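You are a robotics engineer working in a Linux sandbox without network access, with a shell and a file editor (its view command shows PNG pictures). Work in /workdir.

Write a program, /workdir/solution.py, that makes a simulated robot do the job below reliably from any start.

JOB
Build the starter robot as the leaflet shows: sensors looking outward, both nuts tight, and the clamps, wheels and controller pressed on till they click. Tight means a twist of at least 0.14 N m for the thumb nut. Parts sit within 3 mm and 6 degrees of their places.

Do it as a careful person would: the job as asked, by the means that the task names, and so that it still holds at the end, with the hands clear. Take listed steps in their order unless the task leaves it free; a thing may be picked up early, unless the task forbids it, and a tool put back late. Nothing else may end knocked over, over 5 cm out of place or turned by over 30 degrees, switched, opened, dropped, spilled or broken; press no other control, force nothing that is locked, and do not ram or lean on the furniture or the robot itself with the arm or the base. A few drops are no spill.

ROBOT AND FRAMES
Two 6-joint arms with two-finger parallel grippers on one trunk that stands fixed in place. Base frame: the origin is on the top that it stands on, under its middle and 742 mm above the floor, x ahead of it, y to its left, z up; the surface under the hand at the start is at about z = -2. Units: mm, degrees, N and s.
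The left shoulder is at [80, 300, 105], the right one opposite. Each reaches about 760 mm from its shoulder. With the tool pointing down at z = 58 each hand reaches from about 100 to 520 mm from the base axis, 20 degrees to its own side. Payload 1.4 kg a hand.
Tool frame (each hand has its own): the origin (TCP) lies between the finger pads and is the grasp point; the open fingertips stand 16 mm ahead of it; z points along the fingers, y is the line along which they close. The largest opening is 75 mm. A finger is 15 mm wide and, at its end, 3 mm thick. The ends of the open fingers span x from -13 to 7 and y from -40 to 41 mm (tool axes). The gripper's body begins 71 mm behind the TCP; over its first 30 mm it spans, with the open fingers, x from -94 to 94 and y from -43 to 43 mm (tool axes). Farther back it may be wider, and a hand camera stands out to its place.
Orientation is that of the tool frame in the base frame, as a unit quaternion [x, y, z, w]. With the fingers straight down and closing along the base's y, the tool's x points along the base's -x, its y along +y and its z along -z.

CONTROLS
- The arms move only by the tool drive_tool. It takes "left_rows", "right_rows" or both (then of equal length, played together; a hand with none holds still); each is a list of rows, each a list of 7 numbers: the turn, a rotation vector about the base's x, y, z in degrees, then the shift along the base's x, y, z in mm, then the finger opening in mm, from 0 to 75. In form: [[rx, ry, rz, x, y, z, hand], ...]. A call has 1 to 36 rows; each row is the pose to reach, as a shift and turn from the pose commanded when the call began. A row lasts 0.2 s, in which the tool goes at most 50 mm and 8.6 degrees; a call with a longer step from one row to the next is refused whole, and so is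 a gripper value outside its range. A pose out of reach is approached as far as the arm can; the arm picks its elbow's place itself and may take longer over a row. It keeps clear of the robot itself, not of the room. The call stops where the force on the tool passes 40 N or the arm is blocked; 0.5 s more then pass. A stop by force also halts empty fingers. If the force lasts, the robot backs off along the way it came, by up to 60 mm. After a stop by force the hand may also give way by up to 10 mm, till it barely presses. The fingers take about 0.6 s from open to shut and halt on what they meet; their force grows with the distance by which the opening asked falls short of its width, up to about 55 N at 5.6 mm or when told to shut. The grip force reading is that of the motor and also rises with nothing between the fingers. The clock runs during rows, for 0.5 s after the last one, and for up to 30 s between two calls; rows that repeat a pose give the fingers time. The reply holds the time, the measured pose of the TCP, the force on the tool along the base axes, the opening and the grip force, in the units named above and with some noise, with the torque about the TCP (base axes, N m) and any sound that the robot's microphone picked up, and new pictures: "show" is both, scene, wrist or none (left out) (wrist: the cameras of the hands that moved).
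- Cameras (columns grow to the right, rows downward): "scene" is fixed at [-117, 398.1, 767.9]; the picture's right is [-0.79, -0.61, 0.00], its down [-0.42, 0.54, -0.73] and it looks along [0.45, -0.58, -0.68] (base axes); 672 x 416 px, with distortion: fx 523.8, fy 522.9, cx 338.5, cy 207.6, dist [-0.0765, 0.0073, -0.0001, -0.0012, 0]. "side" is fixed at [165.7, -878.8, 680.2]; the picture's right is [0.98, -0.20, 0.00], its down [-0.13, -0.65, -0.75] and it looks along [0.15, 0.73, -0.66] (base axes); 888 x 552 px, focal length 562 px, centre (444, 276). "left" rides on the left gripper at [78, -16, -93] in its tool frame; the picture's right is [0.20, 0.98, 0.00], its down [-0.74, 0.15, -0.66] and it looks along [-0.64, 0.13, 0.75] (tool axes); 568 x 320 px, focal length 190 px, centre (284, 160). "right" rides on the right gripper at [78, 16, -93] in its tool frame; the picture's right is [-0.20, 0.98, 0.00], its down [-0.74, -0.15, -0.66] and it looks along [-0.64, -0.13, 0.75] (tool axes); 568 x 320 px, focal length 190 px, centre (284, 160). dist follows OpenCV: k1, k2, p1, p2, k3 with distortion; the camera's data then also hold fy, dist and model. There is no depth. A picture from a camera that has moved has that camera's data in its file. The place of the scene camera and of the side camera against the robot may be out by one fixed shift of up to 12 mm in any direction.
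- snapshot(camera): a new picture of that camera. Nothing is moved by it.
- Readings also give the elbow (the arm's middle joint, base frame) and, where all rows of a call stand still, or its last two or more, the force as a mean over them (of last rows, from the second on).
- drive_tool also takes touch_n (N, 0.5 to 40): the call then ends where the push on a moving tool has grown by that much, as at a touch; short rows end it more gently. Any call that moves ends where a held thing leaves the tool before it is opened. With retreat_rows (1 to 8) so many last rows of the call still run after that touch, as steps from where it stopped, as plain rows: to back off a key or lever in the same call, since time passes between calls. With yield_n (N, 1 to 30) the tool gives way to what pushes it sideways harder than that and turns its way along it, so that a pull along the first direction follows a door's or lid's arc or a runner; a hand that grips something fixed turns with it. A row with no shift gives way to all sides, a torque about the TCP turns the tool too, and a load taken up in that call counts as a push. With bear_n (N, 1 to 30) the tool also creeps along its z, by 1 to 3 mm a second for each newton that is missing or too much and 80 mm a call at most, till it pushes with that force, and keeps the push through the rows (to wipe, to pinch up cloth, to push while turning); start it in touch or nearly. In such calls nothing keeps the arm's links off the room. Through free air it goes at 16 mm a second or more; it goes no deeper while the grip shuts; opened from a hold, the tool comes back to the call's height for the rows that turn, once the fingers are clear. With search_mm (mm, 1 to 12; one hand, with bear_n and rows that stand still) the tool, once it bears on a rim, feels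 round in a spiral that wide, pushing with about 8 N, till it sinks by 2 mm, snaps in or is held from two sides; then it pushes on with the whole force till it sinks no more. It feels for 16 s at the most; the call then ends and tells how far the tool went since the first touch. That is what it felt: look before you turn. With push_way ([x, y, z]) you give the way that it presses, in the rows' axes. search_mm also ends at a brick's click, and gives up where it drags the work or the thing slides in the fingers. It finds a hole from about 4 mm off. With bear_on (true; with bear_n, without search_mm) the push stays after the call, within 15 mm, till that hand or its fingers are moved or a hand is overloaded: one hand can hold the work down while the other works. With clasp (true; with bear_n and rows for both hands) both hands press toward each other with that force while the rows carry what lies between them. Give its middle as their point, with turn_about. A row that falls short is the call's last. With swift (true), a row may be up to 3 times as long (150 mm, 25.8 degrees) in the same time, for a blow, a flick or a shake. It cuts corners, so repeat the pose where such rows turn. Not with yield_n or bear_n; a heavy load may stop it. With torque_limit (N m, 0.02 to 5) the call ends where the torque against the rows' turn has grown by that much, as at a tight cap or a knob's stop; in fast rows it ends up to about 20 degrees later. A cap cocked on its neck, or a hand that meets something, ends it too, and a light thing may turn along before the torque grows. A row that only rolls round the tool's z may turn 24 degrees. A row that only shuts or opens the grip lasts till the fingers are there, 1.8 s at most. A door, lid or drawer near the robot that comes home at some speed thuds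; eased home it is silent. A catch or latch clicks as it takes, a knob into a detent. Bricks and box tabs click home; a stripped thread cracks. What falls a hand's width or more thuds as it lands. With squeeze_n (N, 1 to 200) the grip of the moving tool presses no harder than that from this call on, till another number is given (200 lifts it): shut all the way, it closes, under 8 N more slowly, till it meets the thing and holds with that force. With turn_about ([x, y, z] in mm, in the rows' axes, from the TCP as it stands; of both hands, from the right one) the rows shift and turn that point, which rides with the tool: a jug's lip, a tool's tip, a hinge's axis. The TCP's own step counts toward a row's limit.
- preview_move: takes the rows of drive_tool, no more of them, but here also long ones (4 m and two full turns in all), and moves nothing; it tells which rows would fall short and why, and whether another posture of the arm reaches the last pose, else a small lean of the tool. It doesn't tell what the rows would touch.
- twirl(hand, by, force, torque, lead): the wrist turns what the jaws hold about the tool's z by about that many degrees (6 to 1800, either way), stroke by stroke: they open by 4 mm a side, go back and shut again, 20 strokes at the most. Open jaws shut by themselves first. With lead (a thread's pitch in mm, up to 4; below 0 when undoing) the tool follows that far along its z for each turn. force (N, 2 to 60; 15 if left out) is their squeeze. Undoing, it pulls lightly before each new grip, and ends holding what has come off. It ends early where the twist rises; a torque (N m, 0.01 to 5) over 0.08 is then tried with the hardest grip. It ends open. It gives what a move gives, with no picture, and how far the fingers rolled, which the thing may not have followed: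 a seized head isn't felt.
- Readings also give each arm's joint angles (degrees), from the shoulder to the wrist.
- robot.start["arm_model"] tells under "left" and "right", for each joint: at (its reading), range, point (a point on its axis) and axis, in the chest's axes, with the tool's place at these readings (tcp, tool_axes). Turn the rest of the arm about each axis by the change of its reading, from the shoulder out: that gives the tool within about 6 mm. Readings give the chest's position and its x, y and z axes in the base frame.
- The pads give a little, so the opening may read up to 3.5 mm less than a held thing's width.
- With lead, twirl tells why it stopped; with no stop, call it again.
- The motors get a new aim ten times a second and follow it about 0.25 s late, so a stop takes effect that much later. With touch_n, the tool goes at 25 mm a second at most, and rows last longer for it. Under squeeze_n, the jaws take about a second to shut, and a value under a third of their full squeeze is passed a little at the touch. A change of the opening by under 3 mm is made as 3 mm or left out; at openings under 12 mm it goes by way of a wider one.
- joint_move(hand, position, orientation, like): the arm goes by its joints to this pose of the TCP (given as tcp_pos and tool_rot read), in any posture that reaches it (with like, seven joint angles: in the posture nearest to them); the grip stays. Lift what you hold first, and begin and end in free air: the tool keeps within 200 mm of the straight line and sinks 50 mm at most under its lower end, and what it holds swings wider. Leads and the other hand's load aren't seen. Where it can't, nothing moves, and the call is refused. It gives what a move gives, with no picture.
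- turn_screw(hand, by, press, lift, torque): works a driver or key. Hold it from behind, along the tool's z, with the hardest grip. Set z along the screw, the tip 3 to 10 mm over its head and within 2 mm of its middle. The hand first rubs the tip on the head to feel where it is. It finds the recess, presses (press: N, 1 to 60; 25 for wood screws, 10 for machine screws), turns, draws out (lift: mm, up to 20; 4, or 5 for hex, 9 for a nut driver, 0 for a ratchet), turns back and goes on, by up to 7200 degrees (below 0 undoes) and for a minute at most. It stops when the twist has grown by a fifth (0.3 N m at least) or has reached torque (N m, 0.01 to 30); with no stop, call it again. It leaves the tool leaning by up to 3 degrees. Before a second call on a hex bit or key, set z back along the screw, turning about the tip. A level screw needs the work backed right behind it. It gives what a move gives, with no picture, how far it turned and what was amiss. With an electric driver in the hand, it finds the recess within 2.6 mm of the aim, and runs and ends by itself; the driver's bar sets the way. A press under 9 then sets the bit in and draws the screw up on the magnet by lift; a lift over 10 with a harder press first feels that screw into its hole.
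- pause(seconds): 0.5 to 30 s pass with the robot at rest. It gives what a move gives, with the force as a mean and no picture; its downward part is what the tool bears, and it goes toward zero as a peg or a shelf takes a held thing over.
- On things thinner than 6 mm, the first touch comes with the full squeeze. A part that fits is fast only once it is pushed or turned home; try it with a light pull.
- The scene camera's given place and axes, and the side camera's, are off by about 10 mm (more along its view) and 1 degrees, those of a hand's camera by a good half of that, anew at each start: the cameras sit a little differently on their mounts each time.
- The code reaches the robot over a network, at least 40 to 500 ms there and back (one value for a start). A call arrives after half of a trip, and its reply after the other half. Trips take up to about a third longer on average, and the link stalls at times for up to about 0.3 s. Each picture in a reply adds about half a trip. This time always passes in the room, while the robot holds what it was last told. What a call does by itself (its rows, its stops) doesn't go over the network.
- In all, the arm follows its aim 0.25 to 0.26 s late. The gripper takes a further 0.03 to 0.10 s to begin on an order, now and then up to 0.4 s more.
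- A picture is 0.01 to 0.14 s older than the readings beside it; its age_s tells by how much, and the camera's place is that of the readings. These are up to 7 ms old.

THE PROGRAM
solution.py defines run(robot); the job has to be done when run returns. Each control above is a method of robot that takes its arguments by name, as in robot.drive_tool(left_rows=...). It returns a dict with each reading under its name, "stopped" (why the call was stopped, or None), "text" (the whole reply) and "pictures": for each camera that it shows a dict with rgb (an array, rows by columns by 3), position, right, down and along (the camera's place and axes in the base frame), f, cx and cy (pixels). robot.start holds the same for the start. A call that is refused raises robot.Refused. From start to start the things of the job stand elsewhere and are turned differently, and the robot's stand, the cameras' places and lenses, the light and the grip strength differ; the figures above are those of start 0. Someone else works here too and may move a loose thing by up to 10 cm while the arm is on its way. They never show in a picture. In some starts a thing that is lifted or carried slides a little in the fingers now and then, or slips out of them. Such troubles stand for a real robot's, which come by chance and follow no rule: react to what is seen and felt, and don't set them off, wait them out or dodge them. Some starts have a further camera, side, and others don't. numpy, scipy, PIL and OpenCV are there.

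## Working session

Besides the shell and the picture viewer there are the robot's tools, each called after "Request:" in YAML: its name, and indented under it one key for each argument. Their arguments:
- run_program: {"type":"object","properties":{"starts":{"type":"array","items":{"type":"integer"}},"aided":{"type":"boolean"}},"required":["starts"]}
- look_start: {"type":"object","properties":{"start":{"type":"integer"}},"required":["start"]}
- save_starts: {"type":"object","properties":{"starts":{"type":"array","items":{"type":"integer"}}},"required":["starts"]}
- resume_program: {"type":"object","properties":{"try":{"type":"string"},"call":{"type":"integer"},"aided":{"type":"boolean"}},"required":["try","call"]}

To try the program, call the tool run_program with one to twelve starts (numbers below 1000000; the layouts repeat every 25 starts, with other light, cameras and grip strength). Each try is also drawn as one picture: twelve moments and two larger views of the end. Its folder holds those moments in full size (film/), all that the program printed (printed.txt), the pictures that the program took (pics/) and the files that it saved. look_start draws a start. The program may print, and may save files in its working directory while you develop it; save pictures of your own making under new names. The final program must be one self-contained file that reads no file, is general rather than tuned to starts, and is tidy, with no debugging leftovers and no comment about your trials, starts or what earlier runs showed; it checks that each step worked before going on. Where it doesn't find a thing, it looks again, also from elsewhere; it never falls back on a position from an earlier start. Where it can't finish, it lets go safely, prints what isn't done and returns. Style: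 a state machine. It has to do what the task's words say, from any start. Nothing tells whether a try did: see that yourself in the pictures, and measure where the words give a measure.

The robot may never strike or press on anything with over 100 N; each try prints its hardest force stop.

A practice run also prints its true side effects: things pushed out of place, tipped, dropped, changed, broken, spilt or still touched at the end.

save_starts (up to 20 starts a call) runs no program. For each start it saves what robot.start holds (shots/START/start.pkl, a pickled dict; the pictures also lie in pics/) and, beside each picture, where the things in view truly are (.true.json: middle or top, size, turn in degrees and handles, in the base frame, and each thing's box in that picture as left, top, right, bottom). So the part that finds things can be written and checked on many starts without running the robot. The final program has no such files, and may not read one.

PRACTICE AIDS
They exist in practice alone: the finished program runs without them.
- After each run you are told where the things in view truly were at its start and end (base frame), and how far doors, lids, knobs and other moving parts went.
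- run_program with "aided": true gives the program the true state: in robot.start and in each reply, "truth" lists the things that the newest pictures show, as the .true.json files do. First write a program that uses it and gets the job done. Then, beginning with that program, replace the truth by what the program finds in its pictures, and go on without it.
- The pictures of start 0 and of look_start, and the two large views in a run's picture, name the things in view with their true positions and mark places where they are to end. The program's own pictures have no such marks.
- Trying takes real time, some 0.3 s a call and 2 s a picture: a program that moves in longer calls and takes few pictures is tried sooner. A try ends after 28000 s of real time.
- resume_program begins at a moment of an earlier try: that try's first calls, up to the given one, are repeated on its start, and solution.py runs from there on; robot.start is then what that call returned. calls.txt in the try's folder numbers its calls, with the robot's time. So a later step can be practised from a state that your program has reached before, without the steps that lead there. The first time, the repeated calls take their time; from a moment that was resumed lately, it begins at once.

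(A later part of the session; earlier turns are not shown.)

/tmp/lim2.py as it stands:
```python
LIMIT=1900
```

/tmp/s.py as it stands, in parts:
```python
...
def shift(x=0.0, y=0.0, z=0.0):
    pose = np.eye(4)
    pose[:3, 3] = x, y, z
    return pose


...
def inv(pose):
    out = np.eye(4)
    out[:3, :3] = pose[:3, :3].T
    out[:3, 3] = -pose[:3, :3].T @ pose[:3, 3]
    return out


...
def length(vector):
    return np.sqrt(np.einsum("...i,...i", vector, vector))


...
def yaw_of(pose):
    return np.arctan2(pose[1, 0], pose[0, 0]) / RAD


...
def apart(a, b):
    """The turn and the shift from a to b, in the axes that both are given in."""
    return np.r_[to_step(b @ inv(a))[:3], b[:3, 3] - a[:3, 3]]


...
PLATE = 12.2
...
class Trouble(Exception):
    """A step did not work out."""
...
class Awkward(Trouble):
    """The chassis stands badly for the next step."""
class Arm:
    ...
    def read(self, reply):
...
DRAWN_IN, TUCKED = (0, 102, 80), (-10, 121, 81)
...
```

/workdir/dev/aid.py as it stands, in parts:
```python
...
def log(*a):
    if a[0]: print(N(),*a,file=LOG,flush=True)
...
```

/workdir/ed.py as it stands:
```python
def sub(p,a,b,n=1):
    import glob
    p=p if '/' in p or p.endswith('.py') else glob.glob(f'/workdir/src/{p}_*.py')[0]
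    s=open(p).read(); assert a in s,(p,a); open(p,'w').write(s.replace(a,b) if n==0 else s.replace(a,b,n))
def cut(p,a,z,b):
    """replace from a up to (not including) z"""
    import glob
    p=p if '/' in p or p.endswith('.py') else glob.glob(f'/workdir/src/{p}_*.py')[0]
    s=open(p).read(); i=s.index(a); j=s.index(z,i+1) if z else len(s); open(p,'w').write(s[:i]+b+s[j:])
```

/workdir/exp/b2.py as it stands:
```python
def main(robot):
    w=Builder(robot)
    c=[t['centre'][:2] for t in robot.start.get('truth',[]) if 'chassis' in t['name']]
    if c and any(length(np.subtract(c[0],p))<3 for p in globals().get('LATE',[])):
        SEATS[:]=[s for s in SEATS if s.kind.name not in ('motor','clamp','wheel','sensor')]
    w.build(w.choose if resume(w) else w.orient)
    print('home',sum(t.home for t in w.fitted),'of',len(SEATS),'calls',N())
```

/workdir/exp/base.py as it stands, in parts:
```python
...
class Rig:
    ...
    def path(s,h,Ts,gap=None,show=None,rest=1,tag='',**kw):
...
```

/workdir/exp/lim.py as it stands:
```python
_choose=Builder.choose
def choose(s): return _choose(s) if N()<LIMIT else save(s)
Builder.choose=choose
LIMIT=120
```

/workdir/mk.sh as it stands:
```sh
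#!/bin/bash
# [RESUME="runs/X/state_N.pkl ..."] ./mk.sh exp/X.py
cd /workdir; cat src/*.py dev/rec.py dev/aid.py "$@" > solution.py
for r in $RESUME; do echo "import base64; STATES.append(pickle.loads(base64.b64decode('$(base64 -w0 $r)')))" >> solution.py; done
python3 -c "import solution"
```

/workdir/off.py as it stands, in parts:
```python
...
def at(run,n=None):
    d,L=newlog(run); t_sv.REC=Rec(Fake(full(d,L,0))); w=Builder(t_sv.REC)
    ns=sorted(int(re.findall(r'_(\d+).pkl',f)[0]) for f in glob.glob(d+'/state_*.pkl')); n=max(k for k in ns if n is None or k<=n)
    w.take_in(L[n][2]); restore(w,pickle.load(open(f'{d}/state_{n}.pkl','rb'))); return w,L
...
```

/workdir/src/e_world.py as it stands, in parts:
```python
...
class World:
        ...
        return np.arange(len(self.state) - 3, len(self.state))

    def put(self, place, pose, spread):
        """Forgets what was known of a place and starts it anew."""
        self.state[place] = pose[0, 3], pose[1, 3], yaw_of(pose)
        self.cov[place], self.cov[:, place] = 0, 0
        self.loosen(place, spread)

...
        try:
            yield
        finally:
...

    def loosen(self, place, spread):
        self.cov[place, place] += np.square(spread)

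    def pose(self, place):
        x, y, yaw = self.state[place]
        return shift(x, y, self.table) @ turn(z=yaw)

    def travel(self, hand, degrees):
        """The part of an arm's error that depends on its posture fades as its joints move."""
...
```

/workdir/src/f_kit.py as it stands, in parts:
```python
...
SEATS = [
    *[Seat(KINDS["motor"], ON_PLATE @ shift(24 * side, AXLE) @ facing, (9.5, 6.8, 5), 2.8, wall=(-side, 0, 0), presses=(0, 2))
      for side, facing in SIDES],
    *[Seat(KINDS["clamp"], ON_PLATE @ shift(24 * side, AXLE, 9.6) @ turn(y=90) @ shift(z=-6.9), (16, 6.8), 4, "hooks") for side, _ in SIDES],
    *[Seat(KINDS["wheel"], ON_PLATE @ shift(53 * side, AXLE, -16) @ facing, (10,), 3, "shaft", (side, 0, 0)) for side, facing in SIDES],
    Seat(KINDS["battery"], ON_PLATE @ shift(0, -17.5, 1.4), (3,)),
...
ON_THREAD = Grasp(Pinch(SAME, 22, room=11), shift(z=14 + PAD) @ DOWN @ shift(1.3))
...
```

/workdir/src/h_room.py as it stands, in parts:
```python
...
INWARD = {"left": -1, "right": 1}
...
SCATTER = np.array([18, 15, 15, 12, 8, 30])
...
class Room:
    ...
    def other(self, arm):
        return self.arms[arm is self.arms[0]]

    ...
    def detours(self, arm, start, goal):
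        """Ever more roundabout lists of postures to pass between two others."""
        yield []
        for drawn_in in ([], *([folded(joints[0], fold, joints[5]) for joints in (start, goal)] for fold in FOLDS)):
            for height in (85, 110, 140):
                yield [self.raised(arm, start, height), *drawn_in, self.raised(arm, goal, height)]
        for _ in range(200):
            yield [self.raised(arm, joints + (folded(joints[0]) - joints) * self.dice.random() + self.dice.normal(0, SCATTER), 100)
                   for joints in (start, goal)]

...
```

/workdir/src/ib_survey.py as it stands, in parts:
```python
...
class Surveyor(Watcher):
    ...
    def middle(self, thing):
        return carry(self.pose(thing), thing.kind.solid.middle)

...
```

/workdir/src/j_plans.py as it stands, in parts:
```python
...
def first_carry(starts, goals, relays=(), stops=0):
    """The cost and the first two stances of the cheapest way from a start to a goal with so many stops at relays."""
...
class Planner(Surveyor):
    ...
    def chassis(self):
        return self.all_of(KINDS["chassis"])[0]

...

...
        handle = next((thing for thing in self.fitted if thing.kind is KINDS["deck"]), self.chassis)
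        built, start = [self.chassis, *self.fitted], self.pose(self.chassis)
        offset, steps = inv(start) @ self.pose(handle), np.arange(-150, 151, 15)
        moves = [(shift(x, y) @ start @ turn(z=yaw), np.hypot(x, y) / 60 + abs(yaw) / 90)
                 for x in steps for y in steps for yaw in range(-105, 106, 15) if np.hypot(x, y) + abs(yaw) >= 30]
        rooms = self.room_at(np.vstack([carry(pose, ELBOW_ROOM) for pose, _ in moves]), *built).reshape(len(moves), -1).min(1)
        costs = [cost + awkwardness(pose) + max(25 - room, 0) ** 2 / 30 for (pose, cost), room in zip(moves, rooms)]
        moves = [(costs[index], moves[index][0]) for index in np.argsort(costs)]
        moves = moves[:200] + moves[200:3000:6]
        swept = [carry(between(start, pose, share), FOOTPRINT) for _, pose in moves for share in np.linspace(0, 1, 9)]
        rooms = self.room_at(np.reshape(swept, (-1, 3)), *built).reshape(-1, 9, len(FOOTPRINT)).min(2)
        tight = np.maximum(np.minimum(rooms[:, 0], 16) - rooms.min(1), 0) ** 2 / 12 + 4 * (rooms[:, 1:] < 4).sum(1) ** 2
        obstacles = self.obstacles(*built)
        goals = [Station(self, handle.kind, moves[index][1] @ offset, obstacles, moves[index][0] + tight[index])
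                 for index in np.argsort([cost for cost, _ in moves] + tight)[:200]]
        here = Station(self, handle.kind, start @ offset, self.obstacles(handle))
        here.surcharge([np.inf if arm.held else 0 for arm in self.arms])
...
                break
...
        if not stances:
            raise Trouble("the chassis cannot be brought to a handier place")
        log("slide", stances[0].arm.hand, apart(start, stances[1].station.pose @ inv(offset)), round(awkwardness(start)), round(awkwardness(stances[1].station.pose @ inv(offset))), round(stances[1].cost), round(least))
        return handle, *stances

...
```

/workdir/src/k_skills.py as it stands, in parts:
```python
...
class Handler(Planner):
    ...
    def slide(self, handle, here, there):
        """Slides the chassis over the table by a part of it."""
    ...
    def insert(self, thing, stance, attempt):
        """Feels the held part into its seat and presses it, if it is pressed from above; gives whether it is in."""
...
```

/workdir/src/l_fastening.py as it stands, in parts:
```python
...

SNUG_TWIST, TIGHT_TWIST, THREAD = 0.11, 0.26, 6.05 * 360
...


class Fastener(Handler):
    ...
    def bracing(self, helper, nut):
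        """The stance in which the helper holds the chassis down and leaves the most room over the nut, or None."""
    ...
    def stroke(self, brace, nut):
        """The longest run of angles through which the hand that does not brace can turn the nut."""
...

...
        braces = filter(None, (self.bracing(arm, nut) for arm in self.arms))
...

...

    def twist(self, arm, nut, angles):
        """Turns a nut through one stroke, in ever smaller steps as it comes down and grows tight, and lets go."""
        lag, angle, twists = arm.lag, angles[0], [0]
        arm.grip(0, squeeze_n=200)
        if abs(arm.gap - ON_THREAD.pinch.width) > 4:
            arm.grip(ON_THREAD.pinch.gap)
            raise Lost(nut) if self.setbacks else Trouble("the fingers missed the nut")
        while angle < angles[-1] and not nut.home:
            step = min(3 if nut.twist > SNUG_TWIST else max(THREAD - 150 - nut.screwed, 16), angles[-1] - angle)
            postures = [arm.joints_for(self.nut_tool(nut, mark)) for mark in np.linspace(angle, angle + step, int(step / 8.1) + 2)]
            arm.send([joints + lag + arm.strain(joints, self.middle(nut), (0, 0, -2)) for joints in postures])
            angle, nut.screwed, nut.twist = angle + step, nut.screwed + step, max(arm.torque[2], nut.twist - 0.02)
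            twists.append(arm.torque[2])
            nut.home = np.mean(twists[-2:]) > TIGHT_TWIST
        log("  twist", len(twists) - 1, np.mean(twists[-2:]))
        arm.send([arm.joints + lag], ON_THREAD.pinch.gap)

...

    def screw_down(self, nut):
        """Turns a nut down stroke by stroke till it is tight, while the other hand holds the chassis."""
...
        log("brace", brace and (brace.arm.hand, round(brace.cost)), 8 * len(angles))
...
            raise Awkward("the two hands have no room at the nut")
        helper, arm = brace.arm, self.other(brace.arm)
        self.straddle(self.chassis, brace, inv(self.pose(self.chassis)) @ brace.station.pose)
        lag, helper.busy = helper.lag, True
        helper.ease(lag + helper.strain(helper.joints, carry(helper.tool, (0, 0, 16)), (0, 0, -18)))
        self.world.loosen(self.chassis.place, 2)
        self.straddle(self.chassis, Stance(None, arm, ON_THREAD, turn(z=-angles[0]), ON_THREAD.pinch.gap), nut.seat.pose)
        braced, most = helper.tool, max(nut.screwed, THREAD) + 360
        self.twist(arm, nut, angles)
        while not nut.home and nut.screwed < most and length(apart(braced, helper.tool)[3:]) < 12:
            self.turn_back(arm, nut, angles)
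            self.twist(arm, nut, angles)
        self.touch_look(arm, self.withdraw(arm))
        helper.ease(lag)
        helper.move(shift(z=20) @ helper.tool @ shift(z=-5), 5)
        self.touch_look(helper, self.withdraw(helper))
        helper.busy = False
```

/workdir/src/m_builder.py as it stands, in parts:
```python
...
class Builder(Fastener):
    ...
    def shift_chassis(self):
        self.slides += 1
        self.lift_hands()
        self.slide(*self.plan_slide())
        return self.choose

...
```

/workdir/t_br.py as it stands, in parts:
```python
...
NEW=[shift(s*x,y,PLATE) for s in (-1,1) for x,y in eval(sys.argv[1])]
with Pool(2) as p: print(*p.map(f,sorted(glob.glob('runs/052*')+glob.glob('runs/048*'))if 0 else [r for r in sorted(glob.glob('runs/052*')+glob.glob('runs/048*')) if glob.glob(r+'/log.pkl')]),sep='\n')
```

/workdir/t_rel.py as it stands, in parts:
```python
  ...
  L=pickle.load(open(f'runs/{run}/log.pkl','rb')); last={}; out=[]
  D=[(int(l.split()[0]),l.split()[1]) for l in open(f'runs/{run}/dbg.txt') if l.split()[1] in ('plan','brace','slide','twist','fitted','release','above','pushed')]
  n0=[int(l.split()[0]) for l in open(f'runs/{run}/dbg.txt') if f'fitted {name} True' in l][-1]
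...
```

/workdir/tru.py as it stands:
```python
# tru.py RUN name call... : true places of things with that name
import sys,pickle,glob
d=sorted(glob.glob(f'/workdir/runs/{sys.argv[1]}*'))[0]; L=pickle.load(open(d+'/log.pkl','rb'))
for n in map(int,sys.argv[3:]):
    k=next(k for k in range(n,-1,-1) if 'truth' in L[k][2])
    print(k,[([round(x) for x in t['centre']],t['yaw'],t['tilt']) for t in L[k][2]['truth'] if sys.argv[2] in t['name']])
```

```bash
cd /workdir && cat > /tmp/e1.py <<'E'
import sys; sys.path.insert(0,'/workdir')
from ed import *
sub('f',"BRACE_SPOTS = [shift(x, -17, PLATE + height) for x, height in ((-33, 0), (-11, 16.4), (11, 16.4), (33, 0))]",
 "BRACE_SPOTS = [shift(side * x, y, PLATE) for side in (-1, 1) for x, y in ((33, -17), (37, -10))]")
sub('h',"DRAWN_IN, TUCKED = (0, 102, 80), (-10, 121, 81)","FOLDS = DRAWN_IN, TUCKED, UPRIGHT, LEANED_BACK = (0, 102, 80), (-10, 121, 81), (-28, 95, 80), (-43, 92, 80)")
sub('h',"for joints in (start, goal)] for fold in (DRAWN_IN, TUCKED))):","for joints in (start, goal)] for fold in FOLDS)):")
sub('e','''    def loosen(self''','''    @contextlib.contextmanager
    def supposing(self, place, pose):
        """Takes a place to be at this pose for a while."""
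        known, self.state[place] = self.state[place], (pose[0, 3], pose[1, 3], yaw_of(pose))
        try:
            yield
        finally:
            self.state[place] = known

    def loosen(self''')
sub('j','''    def plan_slide(self):
        """The part by which to slide the chassis over the table to a handier pose, and the stances at both ends."""''',
'''    def plan_slide(self, hindrance):
        """The part by which to slide the chassis to a handier pose, where hindrance is low, and the stances at both ends."""''')
sub('j',"+ tight)[:120]]","+ tight)[:200]]")
cut('j',"        stances = first_carry([here], goals)[1]\n        if not stances:\n            raise Trouble(\"the chassis cannot","        log(\"slide\"",
'''        least, stances = np.inf, None
        for _ in range(16):
            cost, ends = first_carry([here], goals)
            if cost >= least:
                break
            goal = ends[1].station.pose
            least, stances = min((least, stances), (cost + hindrance(goal @ inv(offset)), ends), key=lambda way: way[0])
            goals = [other for other in goals if length(apart(goal, other.pose) * (3, 3, 3, 1, 1, 1)) > 40]
        if not stances:
            raise Trouble("the chassis cannot be brought to a handier place")
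''')
sub('j',"round(stances[1].cost))\n        return handle","round(stances[1].cost), round(least))\n        return handle")
cut('l','''    def screw_down(self, nut):''','''        helper, arm = brace.arm''','''    def screw_down(self, nut):
        """Turns a nut down stroke by stroke till it is tight, while the other hand holds the chassis."""
        brace, angles = self.plan_turning(nut)
        log("brace", brace and (brace.arm.hand, round(brace.cost)), 8 * len(angles))
        if len(angles) < LEAST_STROKES[self.slides]:
            raise Awkward("the two hands have no room at the nut")
''')
sub('l','''    def twist(self''','''    def plan_turning(self, nut):
        """The brace that leaves the longest stroke, and that stroke."""
        braces = filter(None, (self.bracing(arm, nut) for arm in self.arms))
        return max(((brace, self.stroke(brace, nut)) for brace in braces), key=lambda way: len(way[1]), default=(None, []))

    def turning_cost(self, chassis):
        """How toilsome the loose nuts would be to turn with the chassis at this pose."""
        with self.world.supposing(self.chassis.place, chassis):
            strokes = [len(self.plan_turning(nut)[1]) for nut in self.fitted if nut.seat.hold == "thread" and not nut.home]
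        return sum(max(150 / (stroke + 0.5) - 9, 0) for stroke in strokes)

    def twist(self''')
sub('l',"6.05 * 360\n","6.05 * 360\nLEAST_STROKES = (10, 7, 5, 4)\n")
E
python3 /tmp/e1.py && ./mk.sh exp/b2.py exp/lim.py /tmp/lim2.py && head -12 t_sv.py && grep -n "slides" src/*.py | cut -c1-160
```

```text
# t_sv.py RUN... : replay the first survey, keep all finds with their errors in /tmp/sv_RUN.pkl
from tl import *
import time
exec(open('dev/rec.py').read()); exec(open('dev/aid.py').read())
def full(d,L,n):
    r=dict(L[n][2]); r['pictures']={h:getpic(d,L,n,h) for h in r.get('pictures',{})}; return r
class Fake:
    Refused=Exception
    def __init__(s,r): s.start=r
OUT=[]
_f=Overhead.finds
def finds(s,kind,rests):
src/h_room.py:59:        self.setbacks = self.slides = self.drags = self.stops = self.drops = self.leeway = 0
src/k_skills.py:302:        """Whether the held part is so far in, or so well lined up, that it slides on by itself once it is let go."""
src/l_fastening.py:128:        if len(angles) < LEAST_STROKES[self.slides]:
src/m_builder.py:22:                if isinstance(trouble, Awkward) and self.slides < 3:
src/m_builder.py:94:        self.setbacks = self.slides = self.drags = self.stops = 0
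src/m_builder.py:108:        self.slides += 1
```

```bash
cd /workdir && python3 - <<'E'
import sys; sys.path.insert(0,'/workdir')
from ed import *
sub('m',"self.slide(*self.plan_slide())","self.slide(*self.plan_slide(self.turning_cost))")
E
./mk.sh exp/b2.py exp/lim.py /tmp/lim2.py; cat > t_br3.py <<'E'
from off import *
from multiprocessing import Pool
tl.log=lambda *a:None
def f(run):
    txt=open(f'runs/{run}/dbg.txt').read() if os.path.exists(f'runs/{run}/dbg.txt') else open(f'runs/{run}/printed.txt').read()
    ns=[int(m) for m in re.findall(r'^(\d+) fitted nut',txt,re.M)]
    if not ns: return run+' none'
    w,L=at(run,ns[0]); out=[run,w.middle(w.chassis)[:2].round().tolist(),round(yaw_of(w.pose(w.chassis)))]
    nut=[t for t in w.fitted if t.kind.name=='nut'][-1]
    for k in range(2):
        w.slides=0
        while True:
            n=len(w.plan_turning(nut)[1]); out.append(n)
            if n>=LEAST_STROKES[w.slides] or w.slides==3: break
            w.slides+=1; t=time.time()
            try: h,a,b=w.plan_slide(w.turning_cost)
            except Trouble as e: out.append('X'); continue
            P=b.station.pose@inv(h.offset); w.world.put(w.chassis.place,P,1); out.append(f"->{P[0,3]:.0f},{P[1,3]:.0f},{yaw_of(P):.0f} ({time.time()-t:.0f}s)")
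        out.append('|')
        nut.seat=[s for s in SEATS if s.hold=='thread' and not np.allclose(s.pose,nut.seat.pose)][0]; nut.offset=nut.seat.pose@shift(z=5)
    return ' '.join(map(str,out))
import os
runs=sorted(os.path.basename(r) for r in glob.glob('runs/052_start*')+glob.glob('runs/048_start*') if os.path.exists(r+'/log.pkl'))
with Pool(2) as p:
    for r in p.imap(f,runs): print(r,flush=True)
E
cat d.py | head; timeout 570 python3 t_br3.py 2>&1 | tail -30
```

```text
# d.py RUN [a b] : dbg lines, twist lines packed
import sys,re,glob
run=sorted(glob.glob(f'/workdir/runs/{sys.argv[1]}*'))[0]; a,b=map(int,sys.argv[2:4]) if len(sys.argv)>3 else (0,99999)
for l in open(run+'/dbg.txt'):
    n=int(l.split()[0]); w=l.split()
    if not a<=n<=b or len(w)<2: continue
    if w[1]=='twist': print(f"t{w[2]}/{float(w[3])*100:.0f}",end=' ')
    elif w[1].startswith('T['): print(re.sub(r'\s+',' ',' '.join(w[1:])),end='; ') if '-t' in sys.argv else 0
    elif 'the torque grew' in l: print('Q',end=' ')
    else: print(re.sub(r'\s+',' ',l)[:170])
048_start50 none
048_start52 none
048_start54 none
048_start56 none
048_start58 none
048_start60 none
048_start62 none
048_start64 none
048_start66 none
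048_start68 none
048_start70 none
048_start74 none
052_start51 none
052_start53 none
052_start57 none
052_start61 none
052_start63 none
052_start65 none
052_start67 none
052_start69 none
052_start71 none
052_start72 none
052_start99 none
```

```bash
cd /workdir && grep -m2 "fitted nut" runs/052_start51/dbg.txt; sed -i "s/r'^(\\\\d+) fitted nut'/r'^\\\\s*(\\\\d+)\\\\s+fitted nut'/" t_br3.py; grep -n "fitted nut" t_br3.py; timeout 570 python3 t_br3.py 2>&1 | tail -30
```

```text
607  fitted nut False 5.4 0.58 T[343, -181, 19]58/0 [0 0 5]/0
900  fitted nut False 4.8 0.52 T[330, -143, 19]168/0 -
6:    ns=[int(m) for m in re.findall(r'^\s*(\d+)\s+fitted nut',txt,re.M)]
048_start50 [308.0, -227.0] -11 0 ->293,-77,-11 (15s) 9 | 25 |
048_start52 [264.0, -145.0] 138 19 | 0 ->264,-100,168 (29s) 11 |
048_start54 [324.0, 181.0] -45 19 | 7 ->324,181,15 (3s) 24 |
048_start56 [342.0, -82.0] -177 24 | 6 ->252,-67,168 (32s) 11 |
048_start58 [279.0, 140.0] -70 19 | 7 ->324,125,-10 (5s) 25 |
048_start60 [371.0, -39.0] 165 10 | 0 ->281,-54,-180 (37s) 10 |
048_start62 none
048_start64 [418.0, -105.0] 156 21 | 5 ->388,-60,-174 (40s) 8 |
048_start66 [337.0, 110.0] -78 19 | 7 ->352,110,12 (3s) 23 |
048_start68 none
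048_start70 [374.0, 112.0] -170 8 ->314,37,-155 (18s) 10 | 26 |
048_start74 none
052_start51 [333.0, -180.0] 58 1 ->333,-180,163 (28s) 7 | 24 |
052_start53 [244.0, 198.0] -130 1 ->259,213,-25 (42s) 7 | 18 |
052_start57 [400.0, 49.0] -175 0 ->325,-41,-175 (40s) 11 | 23 |
052_start61 [296.0, -44.0] -10 10 | 10 |
052_start63 [294.0, 384.0] 126 0 ->309,234,21 (24s) 6 ->324,144,-9 (30s) 13 | 25 |
052_start65 [294.0, -21.0] 168 10 | 6 ->309,-21,-177 (34s) 7 |
052_start67 [250.0, 110.0] 128 6 ->310,140,23 (30s) 6 ->310,140,-7 (29s) 13 | 24 |
052_start69 [305.0, 20.0] -4 23 | 10 |
052_start71 [332.0, 53.0] -149 10 | 23 |
052_start72 [285.0, 244.0] 31 24 | 2 ->300,109,1 (15s) 11 |
052_start99 [417.0, -182.0] 1 0 ->372,-122,106 (24s) 15 | 1 ->357,-77,-179 (34s) 10 |
```

```bash
cd /workdir && python3 d.py 052_start65 425 530 | cut -c1-150 | head -50; echo; cat src/ib_survey.py | sed -n 85,242p
```

```text
427 picked -0.3 [ 0.1 0.2 0. 1.3 -0.5 -0.1] 
432 set -0.4 
434 release 10.0 -0.4 
436 looking after sensor 
442 TROUBLE Unhandy('no hand can take the sensor') [('choose', 2841), ('choose', 2586), ('plan', 2036)] 
442 drag sensor [248.2 128.9 -3.5] 0 72 [-0.2 -0.2 -1. ] 6 
449 raked [ 7.8 -44.3 0. ] 
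450 looking after sensor 
491 TROUBLE Trouble('no sensor was found') [('seek_part', 2604)] 

        shown = (points[:, 2] > 20) & picture.holds(picture.project(points)) & (points[:, 1] < np.abs(points[:, 0]))
        return shown @ np.clip(-unit(points) @ view[:3, 2], 0, 0.5)

    def refine_leaflet(self, leeway):
        """Fits the leaflet to the best views of it; from then on the arms give it this leeway."""
        views = sorted(self.hand_views(), key=lambda view: -self.leaflet_shown(*view))
        pose, score = find_leaflet(views[:7], self.pose(self.leaflet))
        if score > LEAFLET_FOUND:
            self.world.put(self.leaflet.place, pose, 0)
            self.leeway = min(self.leeway, leeway)
        log("leaflet", pose[:2, 3], round(yaw_of(pose)), round(score))

    def kit_area(self, points):
        """How likely a part is to lie at these points: the kit is spread in front of the leaflet and beside it."""
        along, back, _ = np.moveaxis(carry(inv(self.pose(self.leaflet)), points), -1, 0)
        return (np.clip((590 - np.abs(along)) / 170, 0, 1) * np.clip((560 + back) / 160, 0, 1) *
                (back < np.where(np.abs(along) < 200, 20, 170)))

    def sharpness(self, arm, tool):
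        """For each cell of the table, how well the hand's camera shows it from this pose, from 0 to 1."""
        picture, view, hand = self.views[HANDS.index(arm.hand)][2], inv(tool @ arm.mount), inv(arm.mount)
        points = carry(view, CELLS)
        seen = (points[:, 2] > 20) & picture.holds(picture.project(points), 22) & (length(points) < FARTHEST + 40)
        scene = [(fingers(NARROW + 10), hand), (fingers(0), hand), (housing(arm.hand, NARROW), hand), (FIXTURES, view),
                 (LEAFLET, view @ self.pose(self.leaflet))]
        seen[seen] = render(scene, points[seen] / points[seen, 2:], np.zeros(3))[0] < 0
        return seen * np.clip((FARTHEST + 40 - length(points)) / 150, 0, 1)

    def viewpoints(self):
        """The poses from which the table can be looked at, each with its arm and what it shows of the table and of the leaflet."""
        found, obstacles = [], self.obstacles()
        stances = [(reach, 105, 0, roll) for reach in (170, 250, 330, 410) for roll in (-100, -50, 0, 50, 100)]
        stances += [(reach, height, tilt, roll) for reach, height, tilt in ((490, 105, -15), (580, 105, -35)) for roll in (-80, -35, 0, 35, 80)]
        for arm, swing, (reach, height, tilt, roll) in itertools.product(self.arms, range(-75, 106, 15), stances):
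            tool = (shift(*BASE[arm.hand][:2], height) @ turn(z=swing * INWARD[arm.hand]) @ shift(reach) @
                    turn(y=tilt) @ DOWN @ turn(z=roll))
            if (self.kit_area(tool[:3, 3]) > 0 and joint_room(arm.joints_for(tool)) > 2 and
                    self.clearance(arm, tool, NARROW, obstacles) > 12):
                found.append((arm, tool, np.r_[self.sharpness(arm, tool), self.leaflet_shown(self.views[0][2], tool @ arm.mount)]))
        return found

    def likely_rests(self, kind):
        """Parts lie as they were laid out till one is upset; none is on a stand once all its stands are empty."""
        stands = self.all_of(KINDS.get(kind.name + " stand"))
        return kind.rests[len(stands) >= kind.count:] if kind in self.upset else [SAME]

    def lenience(self, kind):
        """By what factor an upset part may look less like itself, the longer it gives trouble."""
        return 1 + 0.12 * min(self.setbacks, 4) * (kind in self.upset)

    def spot(self, arm, picture):
        """The clear finds of a picture, no two at one place, and the kinds looked for; doubtful ones draw the next looks."""
        chassis = KINDS["chassis"]
        built = [thing for thing in self.things if thing.seat or self.holder(thing) or thing is self.leaflet]
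        built += self.all_of(chassis) * any(thing.seat for thing in built)
        robot = [(FIXTURES, inv(arm.camera)), (HAND.solid, inv(arm.camera) @ self.other(arm).tool)]
        view = Overhead(picture, arm.camera, self.world.table, self.scene(arm, built) + robot, self.kit_area)
        kinds = [kind for kind in KINDS.values() if kind.colours and sum(thing.kind is kind for thing in built) < kind.count]
        if self.fitted and chassis in kinds:
            pieces = CHASSIS.pieces + [piece for thing in self.fitted for piece in placed(thing.offset, thing.kind.solid.pieces)]
            colours = [BLUE, *{thing.kind.colours[0] for thing in self.fitted} - {BLACK, CREAM}]
            finds = [replace(find, kind=chassis, support=find.support * (1 + len(self.fitted) / 60))
                     for find in view.finds(replace(chassis, solid=Solid(pieces), colours=colours), [SAME])]
            kinds = [chassis]
        else:
            finds = [replace(find, support=find.support * self.lenience(kind), hue=find.hue + 2 * self.lenience(kind) - 2)
                     for kind in kinds for find in view.finds(kind, self.likely_rests(kind))]
        clear = []
        for find in sorted(finds, key=lambda find: -find.score - find.support - min(find.kind.solid.radius, 30) / 100):
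            if any(length(unit(find.middle) * length(other.middle) - other.middle) <
                   0.75 * max(find.kind.solid.radius, min(other.kind.solid.radius, 45)) for other in clear):
                continue
            if find.support > CLEAR_FIND and find.shown > 0.7 and find.hue > 0:
                clear.append(find)
            elif find.support > 0.3 and find.hue > 0.3 and len(self.all_of(find.kind)) < find.kind.count:
                self.unseen *= 1 + 3 * around(carry(arm.camera, find.middle), 20)
        return clear, view, kinds

    def surprise(self, arm, find, thing):
        """The slopes, weight and size of the turn and shift from where a thing is expected to a find."""
        middle, found = self.middle(thing), arm.camera @ find.pose
        slopes = self.world.slopes(arm.hand, arm.joints, thing.place, shift(*middle))[2:]
        sight_line, period = np.r_[0, unit(carry(arm.camera, find.middle) - arm.camera[:3, 3])], thing.kind.period(find.rest)
        yaw = (yaw_of(found @ inv(self.pose(thing))) + period / 2) % period - period / 2
        alike = find.rest is thing.offset and abs(yaw) < 30
        weight = np.diag([alike * (period > 45) / 7 ** 2, *[1 / 2.5 ** 2] * 3]) - np.outer(sight_line, sight_line) / 2.51 ** 2
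        return slopes, weight, np.r_[yaw, carry(arm.camera, find.middle) - middle], alike

    def oddness(self, arm, find, thing):
        slopes, weight, miss, _ = self.surprise(arm, find, thing)
        return miss @ np.linalg.solve(np.eye(4) + weight @ slopes @ self.world.cov @ slopes.T, weight @ miss)

    def credit(self, arm, find, thing):
        """Learns from a find that shows this thing."""
        slopes, weight, miss, alike = self.surprise(arm, find, thing)
        self.world.learn(slopes, weight, weight @ miss)
        worth = np.clip((find.support - 0.3) / 0.15, 0, 1.5) * min(250 / length(find.middle), 1) ** 2
        thing.belief, thing.lead = min(thing.belief + worth, 2.3), min(thing.lead + (1 if alike else -1) * find.lead * worth, 0.3)
        if thing.lead < 0:
            thing.offset, thing.lead = find.rest, -thing.lead
            self.world.put(thing.place, arm.camera @ find.pose @ inv(find.rest), (3, 3, 7))

    def scan(self, arm, reply):
        """Takes in the parts that the picture of a reply shows, and doubts those that it should show and doesn't."""
        picture = self.picture(arm, reply)
        self.views.append((arm, arm.joints, picture))
        self.unseen *= 1 - 0.8 * self.sharpness(arm, arm.tool)
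        finds, view, kinds = self.spot(arm, picture)
        self.odd, self.shown = view.clutter(CELLS) + (self.odd, self.shown)
        missed = [thing for thing in self.things if self.loose(thing) and thing.kind in kinds]
        while finds:
            pairs = [(self.oddness(arm, find, thing), find, thing) for find in finds for thing in missed if thing.kind is find.kind]
            oddness, find, thing = min(pairs + [(20, finds[0], None)], key=lambda pair: pair[0])
            finds.remove(find)
            missed = [other for other in missed if other is not thing]
            self.credit(arm, find, thing or self.add(find.kind, find.rest, arm.camera @ find.pose, (200, 200, 40)))
        for thing in missed:
            thing.belief -= 0.7 * view.shows(carry(inv(arm.camera), self.middle(thing)))
        self.weed(missed)

    def weed(self, missed):
        """Forgets things that are disbelieved, one too many of their kind, or a piece of a larger one."""
        for kind in KINDS.values():
            ranked = sorted(self.all_of(kind), key=lambda thing: -thing.belief - 9 * (not self.loose(thing)) + 0.1 * (thing in missed))
            larger = [other for other in self.things if other.kind.solid.radius > kind.solid.radius + 5 and other.belief > 1]
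            for index, thing in enumerate(ranked):
                within = any(other.kind.solid.distance(carry(inv(self.pose(other)), [self.middle(thing)]), 9) < 3 and
                             (other not in missed or thing in missed) for other in larger)
                if self.loose(thing) and (thing.belief < 0 or within or (index >= kind.count and ranked[kind.count - 1].sure)):
                    self.things.remove(thing)

    def lacking(self, kinds):
        return [kind for kind in kinds if sum(thing.sure for thing in self.all_of(kind)) < kind.count]

    def at_hand(self, kind):
        """Whether a loose part of this kind is known for sure."""
        return any(thing.sure and self.loose(thing) for thing in self.all_of(kind))

    def survey(self, kinds, looks, enough=lambda: False):
        """Looks from one place after another till all parts of these kinds are known for sure, or enough is."""
        used = []
        for count in range(looks):
            if not self.lacking(kinds) or enough():
                break
            if self.leeway and count in (3, 6, 10):
                self.refine_leaflet(60 / count)
            if count in (0, 3, 6, 10):
                viewpoints = self.viewpoints()
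            interest = self.unseen * self.kit_area(CELLS) * np.maximum(40 * self.unexplained() - 5, 1)
            interest *= any(len(self.all_of(kind)) < kind.count for kind in kinds)
            interest += sum(4 * around(self.middle(thing), 15) for thing in self.things if thing.kind in kinds and not thing.sure)
            interest = np.r_[interest, 3 * (self.leeway > 30)]
            arm, tool, _ = max(viewpoints, key=lambda view: view[2] @ interest * all(length(apart(view[1], old)) > 30 for old in used))
            used.append(tool)
            with contextlib.suppress(Trouble):
                self.scan(arm, self.travel(arm, arm.joints_for(tool), None if arm.held else NARROW, show="wrist"))
```

```bash
cd /workdir && python3 d.py 052_start65 395 560 | cut -c1-150 | head -40; python3 tru.py 052_start65 sensor 427 434 442 449 455 495; echo; python3 d.py 052_start67 430 540 | cut -c1-150 | head -30;echo;  python3 d.py 052_start99 350 480 | cut -c1-150 | head -30
```

```text
403 picked -0.9 [ 0. -0. 0.1 0.4 -0.3 -1. ] 
408 above [ 0.1 0. 0. -0. 0.3 10.1] T[307, -24, 15]-160/0 [ 0 0 10]/0 
409 in [ 0.2 0. -0. -0.6 0.3 4.7] [ 0.1 -0.3 2.7] T[307, -24, 15]-160/0 [ 0 -1 5]/0 
410 in [-0.2 -0.2 0. -0.6 0.2 4.4] [ 0. -1.1 1.5] T[307, -23, 15]-160/0 [0 0 5]/0 
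412 pushed [ 0.4 -0.3 -0.4 -0.5 0.5 -0.7] 15 T[307, -23, 15]-160/0 [0 1 0]/0 
414 pushed [ 0.5 -0.4 -0.3 -0.4 0.4 -0.7] 20 T[307, -23, 15]-160/0 [0 1 0]/0 
416 release 5.0 0.0 
417 fitted sensor True 1.1 0.54 T[307, -23, 15]-160/0 [0 1 0]/1 
417 plan sensor 45 right [ 643.1 -205.2] [ 435. -150.] [-34, -34] 
427 picked -0.3 [ 0.1 0.2 0. 1.3 -0.5 -0.1] 
432 set -0.4 
434 release 10.0 -0.4 
436 looking after sensor 
442 TROUBLE Unhandy('no hand can take the sensor') [('choose', 2841), ('choose', 2586), ('plan', 2036)] 
442 drag sensor [248.2 128.9 -3.5] 0 72 [-0.2 -0.2 -1. ] 6 
449 raked [ 7.8 -44.3 0. ] 
450 looking after sensor 
491 TROUBLE Trouble('no sensor was found') [('seek_part', 2604)] 
532 plan sensor 50 right [ 443.3 -154.3] [ 360. -261.2] [12, 12] 
545 picked -0.9 [ 0. 0.1 0. -0.6 -0.1 1.3] 
550 set -1.0 
552 release 8.0 -0.3 
554 plan sensor 33 right [ 360.5 -274.7] [ 435. -150.] [33, -34] 
427 [([260, 6, 17], -115.0, 1), ([288, 28, 17], -159.0, 2), ([626, -200, 43], 27.0, 1)]
434 [([260, 6, 17], -115.0, 1), ([288, 28, 17], -159.0, 2), ([439, -144, 4], 46.0, 10)]
442 [([260, 6, 17], -115.0, 1), ([288, 28, 17], -159.0, 2), ([441, -146, -4], 45.0, 67)]
449 [([260, 6, 17], -115.0, 1), ([288, 28, 17], -159.0, 2), ([441, -146, -4], 45.0, 67)]
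455 [([260, 6, 17], -115.0, 1), ([288, 28, 17], -159.0, 2), ([441, -146, -4], 45.0, 67)]
495 [([260, 6, 17], -115.0, 1), ([288, 28, 17], -159.0, 2), ([441, -146, -4], 45.0, 67)]

430 set 0.5 
432 release 8.0 0.5 
434 plan sensor 3 left [185.8 -0.2] [303.1 112.7] [-11, -11] 
447 picked -0.8 [ 0. -0.7 -0. -0.2 0.1 -0.9] 
451 above [ 0.1 -0.3 0.4 0.6 -0.2 9.6] T[258, 110, 24]127/0 [2 0 8]/1 
452 in [ 0. -0.1 0.3 -0.3 -0.9 5.8] [0.4 0. 0.9] T[257, 110, 24]128/0 [ 0 -1 4]/1 
453 in [-0.1 0.2 0.1 -0.2 -1. 5.7] [0.2 0.1 4.9] T[257, 110, 24]128/0 [ 0 -1 4]/1 
455 pushed [ 0.4 -0.8 -0.1 -0.4 0.2 0.1] 15 T[257, 110, 24]128/0 [0 1 1]/1 
457 pushed [ 0.1 -0.7 0.2 -0. 0.2 -0.9] 20 T[257, 110, 24]127/1 [ 1 0 -1]/1 
459 release 6.0 0.2 
460 fitted sensor True -0.1 0.63 T[257, 110, 24]127/0 [ 1 0 -1]/0 
494 TROUBLE Trouble('no sensor was found') [('seek_part', 2604)] 
512 plan sensor 3 left [371.3 171. ] [263.4 163.9] [0, 0] 
524 picked -0.8 [-0. -0.2 0. 0.2 0.1 -0.2] 
532 above [ 0.2 0.3 0. -0.1 -0.4 10.9] T[257, 110, 24]127/0 [ 0 0 10]/0 
533 in [ 0. 0.3 0.2 -0.3 -0.1 5.9] [ 0.9 -1. 1.4] T[257, 111, 24]127/0 [0 0 4]/0 
534 in [-0. 0.2 0.2 -0.5 0.1 5.3] [0. 0.4 4. ] T[257, 111, 24]127/0 [0 0 4]/0 
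536 pushed [-0.1 -0.1 0.1 -0.6 0.4 3.1] 15 T[257, 110, 24]127/0 [1 1 2]/0 
538 wiggled [-0.1 -0.2 0.2 -1.5 1.3 3.7] [-0.8 1.4 0.1] T[257, 109, 24]127/0 [0 1 2]/1 
540 pushed [-0.1 -0.3 0. -0.4 0.1 0.7] 20 T[257, 107, 24]128/0 [-1 1 -1]/1 

357 picked -1.1 [-0. 0.1 -0. 0.8 -0.1 0.3] 
363 table [ 0. 0. -0.1] [-4.3 -0.4 -1. ] T[420, -187, 16]-4/0 - 
367 above [-0.2 0.2 -0.1 11.7 -0.2 -0.6] T[420, -187, 16]-4/0 - 
368 in [ 0. -0.8 -0.1 11.1 -0.6 -0.2] [ 1.9 -0.6 2.1] T[420, -187, 16]-4/0 - 
369 wiggled [-0.2 -0.5 -0.1 8.9 2.1 -0.1] [0.8 0.5 0.2] T[419, -187, 16]-4/0 - 
370 in [-0.1 -1. -0.3 8.8 0.8 -0.2] [2.4 0. 1.5] T[419, -187, 16]-3/0 - 
372 wiggled [-0.4 -0.2 -0.1 4.5 -2.2 -0.1] [ 0.7 0.5 -0.1] T[419, -187, 16]-4/0 - 
373 in [-0.2 -1.1 0. 3.8 -0.6 -0.1] [1.9 0.8 2.2] T[419, -187, 16]-4/0 - 
375 release 10.0 0.2 
376 fitted wheel False 2.7 0.74 T[419, -187, 16]-4/0 - 
382 > heard: snap 
382 squeezed 20 53.1 T[419, -187, 16]-3/0 - 
383 release 8.899999999999999 0.0 
384 fitted wheel True 1.0 0.65 T[418, -187, 16]-3/0 - 
412 TROUBLE Trouble('no wheel was found') [('seek_part', 2604)] 
445 TROUBLE Trouble('no wheel was found') [('seek_part', 2604)] 
479 plan wheel 40 left [647.5 10.9] [260. 75.] [-29, -23] 
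```

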